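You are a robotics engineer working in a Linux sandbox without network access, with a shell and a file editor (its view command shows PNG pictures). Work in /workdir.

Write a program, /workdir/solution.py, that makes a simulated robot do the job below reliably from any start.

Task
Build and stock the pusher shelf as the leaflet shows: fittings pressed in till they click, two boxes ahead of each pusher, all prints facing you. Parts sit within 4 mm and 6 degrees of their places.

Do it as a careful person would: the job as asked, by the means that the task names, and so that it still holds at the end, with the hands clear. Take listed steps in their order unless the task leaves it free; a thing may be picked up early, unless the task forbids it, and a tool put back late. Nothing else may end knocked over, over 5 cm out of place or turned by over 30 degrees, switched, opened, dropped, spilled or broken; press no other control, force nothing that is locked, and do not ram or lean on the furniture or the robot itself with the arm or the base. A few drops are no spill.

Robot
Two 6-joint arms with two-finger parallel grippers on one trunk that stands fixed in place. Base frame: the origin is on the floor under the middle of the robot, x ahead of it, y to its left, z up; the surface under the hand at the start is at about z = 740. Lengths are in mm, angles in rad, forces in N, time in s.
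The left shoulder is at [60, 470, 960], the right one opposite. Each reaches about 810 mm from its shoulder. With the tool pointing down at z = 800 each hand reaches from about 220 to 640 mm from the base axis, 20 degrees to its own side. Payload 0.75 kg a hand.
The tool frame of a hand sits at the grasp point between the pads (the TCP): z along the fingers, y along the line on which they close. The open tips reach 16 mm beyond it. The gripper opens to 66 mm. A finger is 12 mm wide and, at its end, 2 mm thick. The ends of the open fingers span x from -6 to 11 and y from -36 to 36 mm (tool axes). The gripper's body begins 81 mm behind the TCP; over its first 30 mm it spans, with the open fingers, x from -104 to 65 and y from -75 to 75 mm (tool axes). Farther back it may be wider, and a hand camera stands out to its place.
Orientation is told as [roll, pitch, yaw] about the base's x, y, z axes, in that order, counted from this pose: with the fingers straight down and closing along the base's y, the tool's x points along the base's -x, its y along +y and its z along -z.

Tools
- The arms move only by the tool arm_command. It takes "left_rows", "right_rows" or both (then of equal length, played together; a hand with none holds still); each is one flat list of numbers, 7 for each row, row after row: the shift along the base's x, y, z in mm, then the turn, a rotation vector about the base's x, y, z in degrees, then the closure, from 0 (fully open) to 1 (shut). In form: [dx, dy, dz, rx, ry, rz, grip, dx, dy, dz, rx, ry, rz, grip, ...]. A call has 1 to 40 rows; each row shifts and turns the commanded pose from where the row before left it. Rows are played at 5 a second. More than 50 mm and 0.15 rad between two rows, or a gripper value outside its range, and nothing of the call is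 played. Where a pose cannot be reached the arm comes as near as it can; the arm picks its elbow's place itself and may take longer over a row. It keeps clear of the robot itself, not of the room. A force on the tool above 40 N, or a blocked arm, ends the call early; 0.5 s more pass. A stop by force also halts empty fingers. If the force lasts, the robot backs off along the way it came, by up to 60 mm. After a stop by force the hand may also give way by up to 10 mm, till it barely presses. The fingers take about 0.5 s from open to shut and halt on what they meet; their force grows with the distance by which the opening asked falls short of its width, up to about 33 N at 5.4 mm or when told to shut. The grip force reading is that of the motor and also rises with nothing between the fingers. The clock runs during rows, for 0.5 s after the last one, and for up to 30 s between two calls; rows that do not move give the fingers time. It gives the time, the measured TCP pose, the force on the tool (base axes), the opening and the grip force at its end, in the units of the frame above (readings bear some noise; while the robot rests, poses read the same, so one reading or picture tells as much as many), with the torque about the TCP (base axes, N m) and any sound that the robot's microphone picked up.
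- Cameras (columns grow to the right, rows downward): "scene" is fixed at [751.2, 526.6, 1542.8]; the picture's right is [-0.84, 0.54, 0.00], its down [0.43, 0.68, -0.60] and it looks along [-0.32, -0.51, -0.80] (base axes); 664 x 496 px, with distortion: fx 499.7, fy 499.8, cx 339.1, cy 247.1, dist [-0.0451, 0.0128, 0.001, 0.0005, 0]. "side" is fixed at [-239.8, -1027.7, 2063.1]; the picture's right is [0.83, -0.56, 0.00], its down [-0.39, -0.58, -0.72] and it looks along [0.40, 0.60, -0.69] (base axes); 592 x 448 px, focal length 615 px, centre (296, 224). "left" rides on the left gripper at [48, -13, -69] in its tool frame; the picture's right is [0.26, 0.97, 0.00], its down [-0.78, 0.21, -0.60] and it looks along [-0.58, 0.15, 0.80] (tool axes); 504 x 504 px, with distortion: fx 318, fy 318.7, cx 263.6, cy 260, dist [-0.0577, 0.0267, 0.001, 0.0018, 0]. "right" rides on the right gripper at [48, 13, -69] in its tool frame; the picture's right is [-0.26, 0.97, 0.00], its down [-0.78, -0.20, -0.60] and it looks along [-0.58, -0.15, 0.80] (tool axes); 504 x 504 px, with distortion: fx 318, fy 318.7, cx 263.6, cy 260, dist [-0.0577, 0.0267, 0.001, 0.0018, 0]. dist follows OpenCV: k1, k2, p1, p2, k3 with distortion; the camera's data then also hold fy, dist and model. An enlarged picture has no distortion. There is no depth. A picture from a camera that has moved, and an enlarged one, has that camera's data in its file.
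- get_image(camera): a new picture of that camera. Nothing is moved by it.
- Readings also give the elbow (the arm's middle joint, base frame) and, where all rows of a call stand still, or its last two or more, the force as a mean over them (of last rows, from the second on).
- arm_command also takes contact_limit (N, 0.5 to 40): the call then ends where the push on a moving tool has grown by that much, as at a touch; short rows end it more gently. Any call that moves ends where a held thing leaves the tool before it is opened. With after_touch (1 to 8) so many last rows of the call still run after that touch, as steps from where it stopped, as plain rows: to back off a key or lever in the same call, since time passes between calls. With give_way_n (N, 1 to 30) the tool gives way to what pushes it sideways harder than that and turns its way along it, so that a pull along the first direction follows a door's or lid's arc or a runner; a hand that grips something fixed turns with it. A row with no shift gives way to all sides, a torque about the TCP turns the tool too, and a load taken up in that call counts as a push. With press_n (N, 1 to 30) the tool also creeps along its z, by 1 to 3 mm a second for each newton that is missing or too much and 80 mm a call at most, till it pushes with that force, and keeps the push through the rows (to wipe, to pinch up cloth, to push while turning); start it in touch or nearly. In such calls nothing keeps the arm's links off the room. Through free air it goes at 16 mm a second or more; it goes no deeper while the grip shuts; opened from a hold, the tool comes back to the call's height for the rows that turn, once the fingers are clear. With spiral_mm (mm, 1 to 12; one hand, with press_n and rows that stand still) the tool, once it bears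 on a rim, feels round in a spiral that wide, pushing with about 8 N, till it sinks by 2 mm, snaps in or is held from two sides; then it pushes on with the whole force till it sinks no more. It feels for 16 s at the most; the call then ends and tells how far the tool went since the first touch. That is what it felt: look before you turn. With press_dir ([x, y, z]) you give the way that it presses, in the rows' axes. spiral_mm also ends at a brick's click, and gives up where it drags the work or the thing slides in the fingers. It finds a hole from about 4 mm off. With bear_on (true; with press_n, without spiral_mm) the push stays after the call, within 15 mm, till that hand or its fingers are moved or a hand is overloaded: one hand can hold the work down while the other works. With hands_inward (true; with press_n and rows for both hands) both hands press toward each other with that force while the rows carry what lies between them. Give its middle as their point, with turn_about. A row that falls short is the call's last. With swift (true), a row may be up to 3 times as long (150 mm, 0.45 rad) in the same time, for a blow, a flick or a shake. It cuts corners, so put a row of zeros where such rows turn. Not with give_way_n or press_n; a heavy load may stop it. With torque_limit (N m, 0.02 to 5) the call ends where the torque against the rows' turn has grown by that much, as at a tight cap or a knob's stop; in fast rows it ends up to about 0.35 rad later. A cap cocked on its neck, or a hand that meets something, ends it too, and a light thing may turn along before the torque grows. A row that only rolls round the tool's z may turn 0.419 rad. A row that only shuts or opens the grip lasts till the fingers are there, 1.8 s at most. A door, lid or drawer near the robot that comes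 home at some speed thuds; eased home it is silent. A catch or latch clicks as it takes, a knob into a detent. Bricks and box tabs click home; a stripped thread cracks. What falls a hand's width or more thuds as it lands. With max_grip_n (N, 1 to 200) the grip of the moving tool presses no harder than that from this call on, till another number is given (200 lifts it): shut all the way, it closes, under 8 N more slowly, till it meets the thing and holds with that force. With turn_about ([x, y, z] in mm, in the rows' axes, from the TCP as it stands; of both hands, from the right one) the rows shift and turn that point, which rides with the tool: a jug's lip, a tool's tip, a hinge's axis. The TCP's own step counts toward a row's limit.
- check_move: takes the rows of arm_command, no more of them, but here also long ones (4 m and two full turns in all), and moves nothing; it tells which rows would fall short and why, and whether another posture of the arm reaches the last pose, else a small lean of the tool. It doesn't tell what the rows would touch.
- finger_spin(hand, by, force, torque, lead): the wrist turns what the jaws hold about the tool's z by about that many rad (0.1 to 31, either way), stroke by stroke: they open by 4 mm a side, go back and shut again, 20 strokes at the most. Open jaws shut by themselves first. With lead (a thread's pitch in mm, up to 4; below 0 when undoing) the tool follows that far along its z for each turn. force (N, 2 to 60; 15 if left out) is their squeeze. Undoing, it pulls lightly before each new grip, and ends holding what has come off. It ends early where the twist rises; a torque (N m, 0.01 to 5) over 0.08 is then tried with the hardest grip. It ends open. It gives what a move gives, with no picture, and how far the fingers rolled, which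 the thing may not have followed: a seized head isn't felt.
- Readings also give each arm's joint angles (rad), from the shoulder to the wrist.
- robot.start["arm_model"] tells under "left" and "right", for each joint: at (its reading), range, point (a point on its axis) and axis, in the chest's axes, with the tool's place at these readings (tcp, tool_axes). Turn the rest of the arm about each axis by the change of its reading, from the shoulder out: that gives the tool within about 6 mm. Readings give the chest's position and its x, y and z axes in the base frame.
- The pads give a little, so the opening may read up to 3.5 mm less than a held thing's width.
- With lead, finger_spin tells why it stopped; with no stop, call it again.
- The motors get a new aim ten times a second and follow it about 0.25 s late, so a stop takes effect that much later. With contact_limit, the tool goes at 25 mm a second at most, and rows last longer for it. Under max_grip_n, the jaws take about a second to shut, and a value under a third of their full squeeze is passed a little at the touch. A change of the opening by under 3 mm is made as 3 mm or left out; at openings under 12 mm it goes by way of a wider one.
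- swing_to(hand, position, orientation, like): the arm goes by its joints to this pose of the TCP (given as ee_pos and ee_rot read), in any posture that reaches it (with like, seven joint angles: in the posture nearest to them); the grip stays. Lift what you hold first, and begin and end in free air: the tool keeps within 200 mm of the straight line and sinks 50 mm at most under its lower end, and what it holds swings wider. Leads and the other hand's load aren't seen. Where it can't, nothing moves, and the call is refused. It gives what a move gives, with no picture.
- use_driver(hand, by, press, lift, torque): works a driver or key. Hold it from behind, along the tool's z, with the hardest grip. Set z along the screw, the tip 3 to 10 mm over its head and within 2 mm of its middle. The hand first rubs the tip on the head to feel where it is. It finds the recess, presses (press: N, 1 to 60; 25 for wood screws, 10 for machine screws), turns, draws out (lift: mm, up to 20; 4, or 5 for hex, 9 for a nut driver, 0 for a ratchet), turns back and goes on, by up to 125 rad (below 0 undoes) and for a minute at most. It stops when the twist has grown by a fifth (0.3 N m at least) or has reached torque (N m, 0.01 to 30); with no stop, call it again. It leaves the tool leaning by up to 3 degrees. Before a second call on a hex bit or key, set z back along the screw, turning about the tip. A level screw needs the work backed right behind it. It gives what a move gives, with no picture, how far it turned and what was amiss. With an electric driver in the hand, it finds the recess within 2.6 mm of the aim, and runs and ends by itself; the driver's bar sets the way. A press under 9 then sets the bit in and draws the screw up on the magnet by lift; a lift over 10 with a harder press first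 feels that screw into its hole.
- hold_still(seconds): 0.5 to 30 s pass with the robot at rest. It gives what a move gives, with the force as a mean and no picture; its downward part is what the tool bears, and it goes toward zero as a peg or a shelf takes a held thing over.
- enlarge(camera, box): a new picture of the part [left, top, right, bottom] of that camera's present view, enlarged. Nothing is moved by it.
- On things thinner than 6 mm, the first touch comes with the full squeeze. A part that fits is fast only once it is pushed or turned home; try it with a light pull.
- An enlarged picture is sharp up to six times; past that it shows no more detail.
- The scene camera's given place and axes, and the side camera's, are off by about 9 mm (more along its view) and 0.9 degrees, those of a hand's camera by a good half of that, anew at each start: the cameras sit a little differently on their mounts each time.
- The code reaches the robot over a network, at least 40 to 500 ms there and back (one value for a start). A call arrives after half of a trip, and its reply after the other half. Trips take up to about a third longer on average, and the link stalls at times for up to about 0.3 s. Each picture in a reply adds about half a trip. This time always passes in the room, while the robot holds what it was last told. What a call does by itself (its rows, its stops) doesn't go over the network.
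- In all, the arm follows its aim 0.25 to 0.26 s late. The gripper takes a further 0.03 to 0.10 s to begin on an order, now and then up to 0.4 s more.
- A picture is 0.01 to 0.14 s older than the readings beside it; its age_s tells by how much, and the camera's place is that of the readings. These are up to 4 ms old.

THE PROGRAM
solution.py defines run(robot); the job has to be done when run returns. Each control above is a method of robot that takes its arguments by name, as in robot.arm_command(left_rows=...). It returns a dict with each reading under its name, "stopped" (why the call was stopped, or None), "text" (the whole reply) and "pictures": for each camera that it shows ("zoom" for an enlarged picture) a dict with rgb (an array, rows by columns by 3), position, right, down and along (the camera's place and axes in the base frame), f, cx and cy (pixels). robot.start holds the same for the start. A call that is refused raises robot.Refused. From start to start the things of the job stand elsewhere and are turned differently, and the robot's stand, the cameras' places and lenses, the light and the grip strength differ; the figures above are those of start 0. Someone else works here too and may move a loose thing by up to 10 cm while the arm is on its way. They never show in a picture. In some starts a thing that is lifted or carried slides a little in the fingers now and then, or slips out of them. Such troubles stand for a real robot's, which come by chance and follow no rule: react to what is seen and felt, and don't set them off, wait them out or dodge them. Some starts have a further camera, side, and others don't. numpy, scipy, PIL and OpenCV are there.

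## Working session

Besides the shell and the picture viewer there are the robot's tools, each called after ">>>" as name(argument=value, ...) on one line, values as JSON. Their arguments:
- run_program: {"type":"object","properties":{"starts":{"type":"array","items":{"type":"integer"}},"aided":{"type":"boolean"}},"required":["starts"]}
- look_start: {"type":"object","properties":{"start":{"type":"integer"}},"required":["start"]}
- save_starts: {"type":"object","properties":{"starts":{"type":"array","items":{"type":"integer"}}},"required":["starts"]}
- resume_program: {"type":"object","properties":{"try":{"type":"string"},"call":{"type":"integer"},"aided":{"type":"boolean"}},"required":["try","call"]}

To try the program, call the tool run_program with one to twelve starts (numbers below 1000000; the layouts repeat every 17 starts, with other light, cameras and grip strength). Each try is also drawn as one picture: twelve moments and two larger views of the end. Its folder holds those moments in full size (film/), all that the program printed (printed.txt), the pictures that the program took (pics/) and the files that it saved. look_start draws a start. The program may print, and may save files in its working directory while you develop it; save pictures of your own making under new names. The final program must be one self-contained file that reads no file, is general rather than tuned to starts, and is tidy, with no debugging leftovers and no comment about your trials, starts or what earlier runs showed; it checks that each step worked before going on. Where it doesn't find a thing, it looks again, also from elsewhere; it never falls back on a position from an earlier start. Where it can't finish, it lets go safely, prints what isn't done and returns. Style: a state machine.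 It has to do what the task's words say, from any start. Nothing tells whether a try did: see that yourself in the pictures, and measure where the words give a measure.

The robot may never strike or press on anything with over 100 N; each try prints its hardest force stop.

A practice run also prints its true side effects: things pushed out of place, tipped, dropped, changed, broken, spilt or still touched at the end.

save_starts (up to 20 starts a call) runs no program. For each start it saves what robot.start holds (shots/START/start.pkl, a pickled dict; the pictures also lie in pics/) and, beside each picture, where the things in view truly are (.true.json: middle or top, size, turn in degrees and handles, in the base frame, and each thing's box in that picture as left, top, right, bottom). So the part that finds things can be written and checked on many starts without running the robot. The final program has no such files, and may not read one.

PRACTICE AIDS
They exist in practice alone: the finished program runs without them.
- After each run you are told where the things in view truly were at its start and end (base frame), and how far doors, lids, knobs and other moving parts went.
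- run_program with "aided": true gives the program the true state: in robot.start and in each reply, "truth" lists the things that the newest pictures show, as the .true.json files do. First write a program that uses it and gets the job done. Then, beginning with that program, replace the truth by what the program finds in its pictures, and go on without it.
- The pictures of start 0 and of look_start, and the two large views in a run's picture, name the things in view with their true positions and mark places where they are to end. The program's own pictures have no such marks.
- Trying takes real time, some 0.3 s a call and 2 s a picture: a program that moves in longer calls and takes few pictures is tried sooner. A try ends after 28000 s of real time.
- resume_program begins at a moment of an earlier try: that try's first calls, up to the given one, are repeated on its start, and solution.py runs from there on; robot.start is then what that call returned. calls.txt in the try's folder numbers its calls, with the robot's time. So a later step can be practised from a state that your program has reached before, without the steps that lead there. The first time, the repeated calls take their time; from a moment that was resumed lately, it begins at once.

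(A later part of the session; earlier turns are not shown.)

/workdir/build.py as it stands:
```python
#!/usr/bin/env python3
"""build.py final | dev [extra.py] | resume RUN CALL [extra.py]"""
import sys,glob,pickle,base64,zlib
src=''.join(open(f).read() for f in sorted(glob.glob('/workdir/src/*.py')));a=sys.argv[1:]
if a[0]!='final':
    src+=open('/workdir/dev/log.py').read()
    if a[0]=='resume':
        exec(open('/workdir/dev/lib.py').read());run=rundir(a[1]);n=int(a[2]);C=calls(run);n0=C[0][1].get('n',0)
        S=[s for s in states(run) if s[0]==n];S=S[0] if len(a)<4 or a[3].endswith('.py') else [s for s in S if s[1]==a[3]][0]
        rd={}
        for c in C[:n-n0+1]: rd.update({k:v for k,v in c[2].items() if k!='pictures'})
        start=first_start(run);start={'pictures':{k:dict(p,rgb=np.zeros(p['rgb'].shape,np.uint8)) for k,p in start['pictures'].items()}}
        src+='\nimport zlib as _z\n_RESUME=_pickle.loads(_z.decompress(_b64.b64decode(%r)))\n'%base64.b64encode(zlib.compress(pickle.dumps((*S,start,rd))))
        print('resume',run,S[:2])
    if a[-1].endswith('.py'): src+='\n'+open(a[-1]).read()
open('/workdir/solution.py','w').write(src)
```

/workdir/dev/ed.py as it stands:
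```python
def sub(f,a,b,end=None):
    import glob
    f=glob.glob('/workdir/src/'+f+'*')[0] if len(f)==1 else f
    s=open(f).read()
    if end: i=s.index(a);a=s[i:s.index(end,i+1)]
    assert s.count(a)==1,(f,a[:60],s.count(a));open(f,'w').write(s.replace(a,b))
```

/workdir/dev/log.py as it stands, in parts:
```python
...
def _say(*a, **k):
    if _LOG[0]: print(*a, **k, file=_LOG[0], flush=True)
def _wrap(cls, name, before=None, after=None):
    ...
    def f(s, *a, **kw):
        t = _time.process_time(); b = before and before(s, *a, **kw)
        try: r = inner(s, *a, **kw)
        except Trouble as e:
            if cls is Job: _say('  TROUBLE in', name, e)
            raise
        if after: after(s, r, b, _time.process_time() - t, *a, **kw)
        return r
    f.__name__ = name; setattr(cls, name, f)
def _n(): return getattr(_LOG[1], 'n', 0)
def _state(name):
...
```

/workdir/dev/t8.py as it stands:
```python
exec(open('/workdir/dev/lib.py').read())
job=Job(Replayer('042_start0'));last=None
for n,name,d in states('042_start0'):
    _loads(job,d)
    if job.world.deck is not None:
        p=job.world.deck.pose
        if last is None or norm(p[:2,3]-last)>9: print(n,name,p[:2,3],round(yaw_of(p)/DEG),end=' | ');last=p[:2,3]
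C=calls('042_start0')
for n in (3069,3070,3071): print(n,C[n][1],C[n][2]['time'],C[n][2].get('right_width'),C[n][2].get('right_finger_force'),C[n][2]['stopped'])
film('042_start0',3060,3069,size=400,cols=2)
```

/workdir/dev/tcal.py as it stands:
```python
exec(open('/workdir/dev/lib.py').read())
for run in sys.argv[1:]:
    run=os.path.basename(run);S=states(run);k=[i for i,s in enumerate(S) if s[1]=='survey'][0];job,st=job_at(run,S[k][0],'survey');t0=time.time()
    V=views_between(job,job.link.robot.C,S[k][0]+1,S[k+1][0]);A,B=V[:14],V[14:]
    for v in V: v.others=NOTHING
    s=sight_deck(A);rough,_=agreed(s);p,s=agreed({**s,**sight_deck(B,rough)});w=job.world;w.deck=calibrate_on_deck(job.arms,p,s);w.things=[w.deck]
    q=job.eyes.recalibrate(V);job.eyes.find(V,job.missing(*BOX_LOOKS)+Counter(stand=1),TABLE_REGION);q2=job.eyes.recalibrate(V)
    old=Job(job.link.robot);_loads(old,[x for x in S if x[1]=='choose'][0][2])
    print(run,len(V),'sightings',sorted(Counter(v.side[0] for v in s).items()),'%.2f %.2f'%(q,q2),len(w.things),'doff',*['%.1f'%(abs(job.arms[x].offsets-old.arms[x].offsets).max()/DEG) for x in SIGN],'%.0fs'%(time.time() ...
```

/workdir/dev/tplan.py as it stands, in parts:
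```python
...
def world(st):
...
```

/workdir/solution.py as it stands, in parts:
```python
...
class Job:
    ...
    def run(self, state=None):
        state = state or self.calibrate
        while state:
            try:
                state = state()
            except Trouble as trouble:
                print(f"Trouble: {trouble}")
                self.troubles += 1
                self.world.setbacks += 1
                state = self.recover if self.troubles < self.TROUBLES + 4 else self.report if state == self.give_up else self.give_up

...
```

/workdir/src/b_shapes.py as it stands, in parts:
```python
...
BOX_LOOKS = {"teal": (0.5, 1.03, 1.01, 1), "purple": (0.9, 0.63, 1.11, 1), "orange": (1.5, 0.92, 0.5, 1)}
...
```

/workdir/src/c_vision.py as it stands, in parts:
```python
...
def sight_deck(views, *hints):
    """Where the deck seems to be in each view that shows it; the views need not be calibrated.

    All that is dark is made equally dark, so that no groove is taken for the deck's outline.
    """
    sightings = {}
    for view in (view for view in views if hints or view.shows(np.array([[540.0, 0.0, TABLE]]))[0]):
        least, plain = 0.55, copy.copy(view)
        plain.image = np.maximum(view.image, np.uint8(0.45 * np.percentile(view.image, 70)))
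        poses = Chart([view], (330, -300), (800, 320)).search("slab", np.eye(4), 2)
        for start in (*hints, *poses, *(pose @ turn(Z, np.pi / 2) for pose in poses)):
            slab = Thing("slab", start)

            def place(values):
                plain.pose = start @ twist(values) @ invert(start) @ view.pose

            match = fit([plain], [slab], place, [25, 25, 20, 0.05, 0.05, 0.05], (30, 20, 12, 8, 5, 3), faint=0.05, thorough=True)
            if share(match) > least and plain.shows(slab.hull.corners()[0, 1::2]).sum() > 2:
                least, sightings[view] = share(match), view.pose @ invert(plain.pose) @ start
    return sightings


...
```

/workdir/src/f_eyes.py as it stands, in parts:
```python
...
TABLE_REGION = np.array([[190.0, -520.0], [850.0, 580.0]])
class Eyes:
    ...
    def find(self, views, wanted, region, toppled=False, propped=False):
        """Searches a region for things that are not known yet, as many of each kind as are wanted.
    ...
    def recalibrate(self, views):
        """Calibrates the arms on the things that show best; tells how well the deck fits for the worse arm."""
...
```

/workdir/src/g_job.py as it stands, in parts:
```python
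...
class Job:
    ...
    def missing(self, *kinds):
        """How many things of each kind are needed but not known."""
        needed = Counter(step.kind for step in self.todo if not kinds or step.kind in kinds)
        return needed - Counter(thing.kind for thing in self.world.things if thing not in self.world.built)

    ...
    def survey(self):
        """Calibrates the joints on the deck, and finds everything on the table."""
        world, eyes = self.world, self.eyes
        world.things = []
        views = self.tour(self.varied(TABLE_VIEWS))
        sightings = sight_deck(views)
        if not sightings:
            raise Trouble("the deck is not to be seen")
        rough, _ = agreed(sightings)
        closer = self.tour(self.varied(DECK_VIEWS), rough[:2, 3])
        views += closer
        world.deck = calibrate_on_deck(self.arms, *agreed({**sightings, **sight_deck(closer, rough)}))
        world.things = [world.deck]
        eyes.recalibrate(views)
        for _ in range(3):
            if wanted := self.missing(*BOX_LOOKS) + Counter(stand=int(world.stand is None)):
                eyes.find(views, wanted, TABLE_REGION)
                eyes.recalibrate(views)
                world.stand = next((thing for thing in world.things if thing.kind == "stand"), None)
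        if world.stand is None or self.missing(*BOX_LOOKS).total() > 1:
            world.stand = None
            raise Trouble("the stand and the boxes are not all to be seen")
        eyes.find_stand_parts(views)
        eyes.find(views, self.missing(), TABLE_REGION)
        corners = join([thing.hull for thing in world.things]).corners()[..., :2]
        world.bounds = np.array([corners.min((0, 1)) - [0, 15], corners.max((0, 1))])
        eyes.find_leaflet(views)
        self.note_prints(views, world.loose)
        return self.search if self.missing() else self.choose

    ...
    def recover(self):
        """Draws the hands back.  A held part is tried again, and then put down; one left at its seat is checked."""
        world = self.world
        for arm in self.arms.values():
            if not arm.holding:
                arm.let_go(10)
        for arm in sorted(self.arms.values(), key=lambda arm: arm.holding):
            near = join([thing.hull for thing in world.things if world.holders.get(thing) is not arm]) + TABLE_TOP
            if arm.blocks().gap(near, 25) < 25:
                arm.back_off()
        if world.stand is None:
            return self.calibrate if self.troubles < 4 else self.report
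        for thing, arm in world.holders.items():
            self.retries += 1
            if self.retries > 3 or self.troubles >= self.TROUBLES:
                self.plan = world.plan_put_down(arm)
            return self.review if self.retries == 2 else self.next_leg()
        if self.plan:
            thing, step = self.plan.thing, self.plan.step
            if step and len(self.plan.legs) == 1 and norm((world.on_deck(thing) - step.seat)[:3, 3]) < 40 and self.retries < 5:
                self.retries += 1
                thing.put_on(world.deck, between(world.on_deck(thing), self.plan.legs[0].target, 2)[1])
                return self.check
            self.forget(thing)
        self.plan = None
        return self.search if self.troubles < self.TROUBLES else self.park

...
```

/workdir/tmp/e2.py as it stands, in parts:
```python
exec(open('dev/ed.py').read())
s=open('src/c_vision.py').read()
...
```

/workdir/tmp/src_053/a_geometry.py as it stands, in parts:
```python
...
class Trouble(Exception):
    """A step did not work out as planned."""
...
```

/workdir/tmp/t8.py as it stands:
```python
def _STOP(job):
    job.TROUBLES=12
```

```bash
cd /workdir && export OMP_NUM_THREADS=1 OPENBLAS_NUM_THREADS=1 && cat > tmp/e.py <<'E'
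exec(open('dev/ed.py').read())
sub('c','least, plain = 0.55,','least, plain = 0.45,')
sub('g','''                eyes.find(views, wanted, TABLE_REGION)
                eyes.recalibrate(views)
                world.stand = next((thing for thing in world.things if thing.kind == "stand"), None)
        if world.stand is None or self.missing(*BOX_LOOKS).total() > 1:
            world.stand = None
            raise Trouble("the stand and the boxes are not all to be seen")
''','''                eyes.find(views, wanted, TABLE_REGION)
                quality = eyes.recalibrate(views)
                world.stand = next((thing for thing in world.things if thing.kind == "stand"), None)
        if world.stand is None or self.missing(*BOX_LOOKS).total() > 1 or quality < 0.6 - 0.04 * self.troubles:
            world.stand = None
            raise Trouble("the deck, the stand and the boxes are not all seen clearly")
''')
sub('g','''        eyes.recalibrate(views)
        for _ in range(3):''','''        quality = eyes.recalibrate(views)
        for _ in range(3):''')
sub('g','self.calibrate if self.troubles < 4 else','self.calibrate if self.troubles < 6 else')
E
python3 tmp/e.py; (python3 dev/tcal.py runs/050* runs/047* > tmp/o1.txt 2>&1 &  python3 dev/tcal.py runs/053* runs/048* > tmp/o2.txt 2>&1; wait); cat tmp/o1.txt tmp/o2.txt | cut -c1-150
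```

```text
050_start66 22 sightings [('l', 7), ('r', 7)] 0.77 0.77 8 doff 0.1 0.0 20s
050_start67 22 sightings [('l', 8), ('r', 5)] 0.79 0.78 8 doff 0.3 0.4 20s
050_start68 22 sightings [('l', 7), ('r', 8)] 0.79 0.79 8 doff 0.0 0.1 22s
050_start69 22 sightings [('l', 8), ('r', 5)] 0.78 0.77 8 doff 0.0 0.2 20s
050_start70 22 sightings [('l', 7), ('r', 7)] 0.65 0.64 8 doff 0.0 0.0 20s
050_start71 22 sightings [('l', 8), ('r', 7)] 0.75 0.74 8 doff 0.1 0.0 21s
050_start73 22 sightings [('l', 7), ('r', 8)] 0.77 0.77 8 doff 0.1 0.0 21s
050_start74 22 sightings [('l', 8), ('r', 5)] 0.76 0.76 8 doff 0.1 0.1 21s
050_start76 22 sightings [('l', 8), ('r', 8)] 0.77 0.76 8 doff 0.0 0.0 21s
050_start77 22 sightings [('l', 7), ('r', 7)] 0.75 0.75 8 doff 0.1 0.0 21s
050_start78 22 sightings [('l', 6), ('r', 6)] 0.75 0.75 8 doff 0.0 0.0 20s
050_start81 22 sightings [('l', 6), ('r', 6)] 0.78 0.79 8 doff 0.0 0.2 20s
047_start34 22 sightings [('l', 6), ('r', 8)] 0.75 0.75 8 doff 0.1 0.2 20s
047_start35 22 sightings [('l', 7), ('r', 7)] 0.73 0.73 8 doff 0.1 0.1 20s
047_start37 22 sightings [('l', 8), ('r', 7)] 0.74 0.74 7 doff 0.2 0.3 20s
047_start38 22 sightings [('l', 5), ('r', 8)] 0.74 0.74 8 doff 0.1 0.2 20s
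047_start39 22 sightings [('l', 6), ('r', 6)] 0.75 0.74 8 doff 0.2 0.1 19s
047_start41 22 sightings [('l', 8), ('r', 7)] 0.73 0.72 8 doff 0.2 0.2 21s
047_start42 22 sightings [('l', 8), ('r', 8)] 0.69 0.69 8 doff 0.1 0.2 21s
047_start45 22 sightings [('l', 7), ('r', 6)] 0.77 0.77 8 doff 0.1 0.1 21s
047_start46 22 sightings [('l', 6), ('r', 7)] 0.79 0.79 8 doff 0.3 0.2 20s
047_start48 22 sightings [('l', 8), ('r', 5)] 0.77 0.77 8 doff 0.2 0.1 20s
053_start100 22 sightings [('l', 7), ('r', 6)] 0.73 0.73 8 doff 0.1 0.0 21s
053_start101 22 sightings [('l', 8), ('r', 4)] 0.73 0.73 8 doff 0.0 0.1 21s
053_start102 22 sightings [('l', 7), ('r', 8)] 0.77 0.77 8 doff 0.0 0.1 21s
053_start103 22 sightings [('l', 8), ('r', 3)] 0.73 0.73 8 doff 0.4 0.2 19s
053_start104 22 sightings [('l', 8), ('r', 6)] 0.75 0.75 8 doff 0.0 0.0 19s
053_start105 22 sightings [('l', 8), ('r', 7)] 0.77 0.76 8 doff 0.0 0.0 21s
053_start106 22 sightings [('l', 7), ('r', 5)] 0.77 0.76 8 doff 0.2 0.1 21s
053_start95 22 sightings [('l', 7), ('r', 7)] 0.78 0.78 8 doff 0.0 0.0 20s
053_start96 22 sightings [('l', 7), ('r', 7)] 0.77 0.77 8 doff 0.0 0.0 21s
053_start97 22 sightings [('l', 7), ('r', 7)] 0.65 0.65 8 doff 0.4 0.3 20s
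053_start98 22 sightings [('l', 6), ('r', 6)] 0.80 0.80 8 doff 0.0 0.3 20s
053_start99 22 sightings [('l', 8), ('r', 5)] 0.75 0.75 8 doff 0.1 0.0 20s
048_start51 22 sightings [('l', 7), ('r', 7)] 0.72 0.72 8 doff 0.1 0.2 19s
048_start52 22 sightings [('l', 8), ('r', 7)] 0.75 0.74 8 doff 0.1 0.0 20s
048_start54 22 sightings [('l', 8), ('r', 7)] 0.73 0.72 8 doff 0.2 0.1 20s
048_start55 22 sightings [('l', 7), ('r', 7)] 0.74 0.73 8 doff 0.1 0.2 20s
048_start56 22 sightings [('l', 7), ('r', 7)] 0.76 0.76 8 doff 0.1 0.1 20s
048_start58 22 sightings [('l', 8), ('r', 6)] 0.78 0.77 8 doff 0.2 0.2 20s
048_start59 22 sightings [('l', 8), ('r', 7)] 0.76 0.76 8 doff 0.1 0.2 20s
048_start62 22 sightings [('l', 7), ('r', 7)] 0.69 0.69 8 doff 0.1 0.1 21s
048_start63 22 sightings [('l', 7), ('r', 5)] 0.78 0.77 8 doff 0.3 0.2 21s
048_start65 22 sightings [('l', 8), ('r', 6)] 0.77 0.77 8 doff 0.1 0.2 20s
```

```bash
cd /workdir && cat src/d_arm.py
```

```text
# -------------------------------------------------------------------------------------------------- arms

Load = namedtuple("Load", "thing grip pose")
LEVER = np.array([1, 1, 1, 200, 200, 200])


def squared(pose, grip):
    """A thing's pose in the tool frame, once the fingers have centred it and squared it up between them."""
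    pinch = shift(*apply(grip.pose, TIP))
    slip = difference(invert(grip.pose) @ pinch, pose @ pinch) * [1, 0, 1, 0, 1, 0]
    return shift(*TIP) @ twist(slip) @ shift(*-TIP) @ invert(grip.pose)


class Link:
    """The robot's controls, with its newest readings and what it has heard."""

    def __init__(self, robot):
        self.robot = robot
        self.readings = dict(robot.start)
        self.clicks = 0

    def call(self, control, **arguments):
        try:
            reply = getattr(self.robot, control)(**arguments)
        except self.robot.Refused as refusal:
            raise Trouble(f"{control} was refused: {refusal}") from refusal
        self.readings.update(reply)
        self.clicks += any(sound in str(reply.get("heard")) for sound in ("snap", "click"))
        return reply


class Arm:
    """One arm.  Its joints and its tool are the true ones: the readings plus the calibrated offsets.

    A joint rests below the motor's aim by its sag, and trails it by its play, so the aim is kept count of.
    """

    SAG = np.array([0, -18, -11, 0, 1, 0]) * 1e-3
    PLAY = np.array([4, 13, 7, 2.5, 1.5, 5]) * 1e-3
    STIFFNESS = np.array([200.0, 265.0, 227.0, 40.0, 37.0, 25.0])

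    def __init__(self, link, side):
        self.link, self.side = link, side
        self.offsets = self.usual_offsets = np.zeros(6)
        self.aim, self.burden = self.read_joints, np.zeros(6)
        self.closure = 0.0
        self.load = None
        along = unit(np.array([-0.577, 0.1526 * SIGN[side], 0.8024]))
        right = unit(np.array([0.1526 * SIGN[side], 0.577, 0.0]))
        self.mount = make_pose(np.array([right, np.cross(along, right), along]).T, [47.9, -12.7 * SIGN[side], -69.1])

    def reading(self, name):
        return np.array(self.link.readings[f"{self.side}_{name}"], float)

    @property
    def read_joints(self):
        rotation = Rotation.from_euler("xyz", self.reading("ee_rot")).as_matrix()
        return solve_joints(self.side, make_pose(rotation, self.reading("ee_pos")) @ TOOL_DOWN)

    @property
    def joints(self):
        return self.read_joints + self.offsets

    @property
    def lead(self):
        return self.aim - self.read_joints

    @property
    def tool(self):
        return tool_pose(self.side, self.joints)

    @property
    def width(self):
        return float(self.reading("width"))

    @property
    def is_bearing(self):
        return self.reading("contact_force")[Z] > 9

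    @property
    def holding(self):
        """Whether the fingers still have the width of their load between them."""
        return self.load is not None and max(0.6, self.load.grip.width - 4) < self.width < self.load.grip.width + 3

    def blocks(self, joints=None):
        """The arm with its load, now or at other joint angles."""
        joints = self.joints if joints is None else joints
        body = arm_blocks(self.side, joints, self.width)
        return body + self.load.thing.shape.hull.at(tool_pose(self.side, joints) @ self.load.pose) if self.load else body

    def send(self, rows, **options):
        """Plays rows of shifts and turns; a stop, a pose out of reach or a lost load is trouble."""
        for first in range(0, len(rows), 40):
            flat = [float(value) for row in rows[first:first + 40] for value in (*row, self.closure)]
            reply = self.link.call("arm_command", **{f"{self.side}_rows": flat}, **options)
            short, lost = "out of reach" in reply["text"] and not options, self.load and not self.holding
            expected = options or self.burden.any() and "left the tool" in str(reply["stopped"])
            if reply["stopped"] or short or lost or options:
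                self.aim, self.burden = self.read_joints - self.SAG * bool(reply["stopped"]), np.zeros(6)
            if self.load:
                self.load.thing.pose = self.tool @ self.load.pose
            if lost:
                raise Trouble(f"the {self.load.thing.kind} has left the {self.side} hand")
            if short:
                raise Trouble(f"the {self.side} arm cannot reach that far")
            if reply["stopped"] and not expected:
                raise Trouble(f"the {self.side} arm was stopped: {reply['stopped']}")

    def play(self, aims, stride):
        """Moves the motors' aim through joint angles."""
        rows, aims = [], [self.aim, *(np.array(aims) - self.offsets)]
        for first, last in zip(aims, aims[1:]):
            for count in itertools.count(1):
                poses = tool_pose(self.side, np.linspace(first, last, count + 1) + self.SAG)
                steps = difference(poses[:-1], poses[1:])
                if norm(steps[:, :3]).max() <= stride and norm(steps[:, 3:]).max() <= min(0.14, stride / 200):
                    break
            rows += list(steps / [1, 1, 1, DEG, DEG, DEG]) + [np.zeros(6)] * (stride > 30)
        self.aim = aims[-1]
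        self.send(rows + [np.zeros(6)] * (1 + (stride > 10)))

    def follow(self, path, stride=45.0, free=True):
        """Moves through joint angles, leading each joint by its play; a free move also corrects the count of the aim."""
        self.offsets = self.usual_offsets + (self.offsets - self.usual_offsets) * np.exp(-norm(path[-1] - self.joints) ** 2)
        mark, lead, aims = self.joints, np.clip(self.lead, -self.PLAY, self.PLAY), []
        for joints in path:
            moving = abs(joints - mark) > 0.001
            mark, lead = np.where(moving, joints, mark), np.where(moving, np.sign(joints - mark) * self.PLAY, lead)
            aims.append(joints + lead)
        self.play(aims, stride)
        if free:
            self.aim = self.aim - np.clip(0.45 * (path[-1] - self.joints), -stride / 1500, stride / 1500)

    def line_to(self, goal, stride):
        path = solve_joints(self.side, between(self.tool, goal, int(norm(difference(self.tool, goal) * LEVER) / stride) + 1))
        if joint_room(path[1:]).min() < min(-0.15, joint_room(path[0])):
            raise Trouble(f"the {self.side} arm cannot reach that far")
        return path[1:]

    def go_straight(self, goal, stride=20.0, free=True):
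        self.follow(self.line_to(goal, stride), stride * 1.2, free)

    def haul(self, goal):
        """Moves the tool in a straight line and keeps up the force that it exerts."""
        self.play(self.line_to(goal, 10.0) + self.lead, 12.0)

    def home_in(self, goal, point=TIP, tolerance=1.0, tries=3, height_weight=0.7):
        """Brings a point of the tool frame, and the yaw, to their goal; gives what is left.

        Small errors are taken up by the wrist and the shoulder alone, as the other joints stick.  Where the
        tool bears on something, it goes no lower.
        """
        weights, wanted_place = np.array([1, 1, height_weight, 70]), apply(goal, point)
        for attempt in itertools.count():
            if self.is_bearing:
                goal = shift(z=max((apply(self.tool, point) - apply(goal, point))[Z], 0)) @ goal
            error = difference(self.tool @ shift(*point), goal @ shift(*point))[[0, 1, 2, 5]]
            if abs(error * weights).max() < tolerance or attempt == tries:
                if self.is_bearing:
                    self.ease()
                return wanted_place - apply(self.tool, point)
            if norm(error[:2]) > 3:
                change = solve_joints(self.side, goal) - self.joints
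            else:
                slopes = jacobian(self.side, self.joints, point)[[0, 1, 2, 5]]
                used, wanted = ([1, 3, 4, 5], [0, 1, 2, 3]) if abs(error * weights)[Z] > 0.7 * tolerance else ([3, 4, 5], [0, 1, 3])
                change = np.zeros(6)
                change[used] = np.linalg.solve(slopes[wanted][:, used], error[wanted])
            self.follow([self.joints + change], 8.0)

    def rise(self, height):
        self.go_straight(raised(self.side, self.tool, height))

    def back_off(self):
        """Draws an empty hand back along its fingers, and lifts a full one, as far as the joints allow."""
        ways = ((0, 50), (25, 40)) if self.load else ((65, 0), (40, 30), (0, 60))
        goals = [raised(self.side, self.tool @ shift(z=-back), height) for back, height in ways]
        self.go_straight(max(goals, key=lambda goal: min(joint_room(solve_joints(self.side, goal)), -0.05)))

    def strain(self, force, point=TIP):
        """How far each motor has to aim beyond its joint for a point to press down with this force."""
        return jacobian(self.side, self.joints, point)[Z] * -force / 1000 / self.STIFFNESS

    def push(self, force, point=TIP):
        """Leans on a point with this much more downward force."""
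        self.play([self.joints + self.lead + self.strain(force, point)], 4.0)

    def press(self, limit, point=TIP):
        """Pushes down harder and harder, till something clicks, the force is at its limit or the tool slides off."""
        clicks, start = self.link.clicks, self.tool
        for _ in range(int(limit / 5) + 2):
            if self.link.clicks > clicks or self.reading("contact_force")[Z] > limit - 2 or norm((self.tool - start)[:3, 3]) > 18:
                break
            self.push(5, point)

    def touch_down(self):
        """Lowers the tool till it sinks no more."""
        for _ in range(4):
            height = self.tool[Z, 3]
            self.go_straight(shift(z=-3) @ self.tool, 4.0, free=False)
            if self.tool[Z, 3] > height - 1.2:
                break
        if self.is_bearing:
            self.ease()

    def take_weight(self, force):
        """Pulls up with this force, and from then on counts that pull as sag."""
        self.go_straight(shift(z=1) @ self.tool, 4.0, free=False)
        aim = self.aim
        self.push(-force)
        self.aim, self.burden = aim, self.aim - aim

    def feel_in(self, force):
        """Feels round for the opening that the load stands on the rim of; if it finds none, the push stays."""
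        self.send([np.zeros(6)], press_n=force, spiral_mm=4, press_dir=[0, 0, -1])
        if not self.link.readings["stopped"]:
            self.aim = self.aim + self.strain(force + 4)

    def ease(self):
        """Takes back the force that the tool exerts."""
        self.aim, self.burden = self.aim + self.burden, np.zeros(6)
        self.play([self.joints], 10.0)

    def open_to(self, width):
        closure = float(np.clip(1 - width / FULL_OPENING, 0, 1))
        if closure != self.closure:
            self.closure = closure
            self.send([np.zeros(6)])

    def take(self, thing, grip):
        self.open_to(0)
        self.load = Load(thing, grip, squared(invert(self.tool) @ thing.pose, grip))
        if not self.holding:
            raise Trouble(f"the {self.side} hand has missed the {thing.kind}")
        thing.base = None

    def let_go(self, play):
        self.load = None
        self.open_to(self.width + play)
```

```bash
cd /workdir && export OMP_NUM_THREADS=1 OPENBLAS_NUM_THREADS=1 && cat > tmp/e.py <<'E'
exec(open('dev/ed.py').read())
sub('g','except Trouble as trouble:','except (Trouble, LookupError, ValueError) as trouble:')
sub('dev/log.py','''            if cls is Job: _say('  TROUBLE in', name, e)
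            raise
''','''            if cls is Job: _say('  TROUBLE in', name, e)
            raise
        except Exception:
            if cls is Job: _say('  TROUBLE in', name, 'CRASH', _tb.format_exc()); print('CRASH in', name)
            raise
''')
E
python3 tmp/e.py; ./build.py dev tmp/t8.py && python3 -c "import ast;ast.parse(open('solution.py').read())" && python3 dev/dry.py 2>&1 | tail -3
```

```text
(no output)
```

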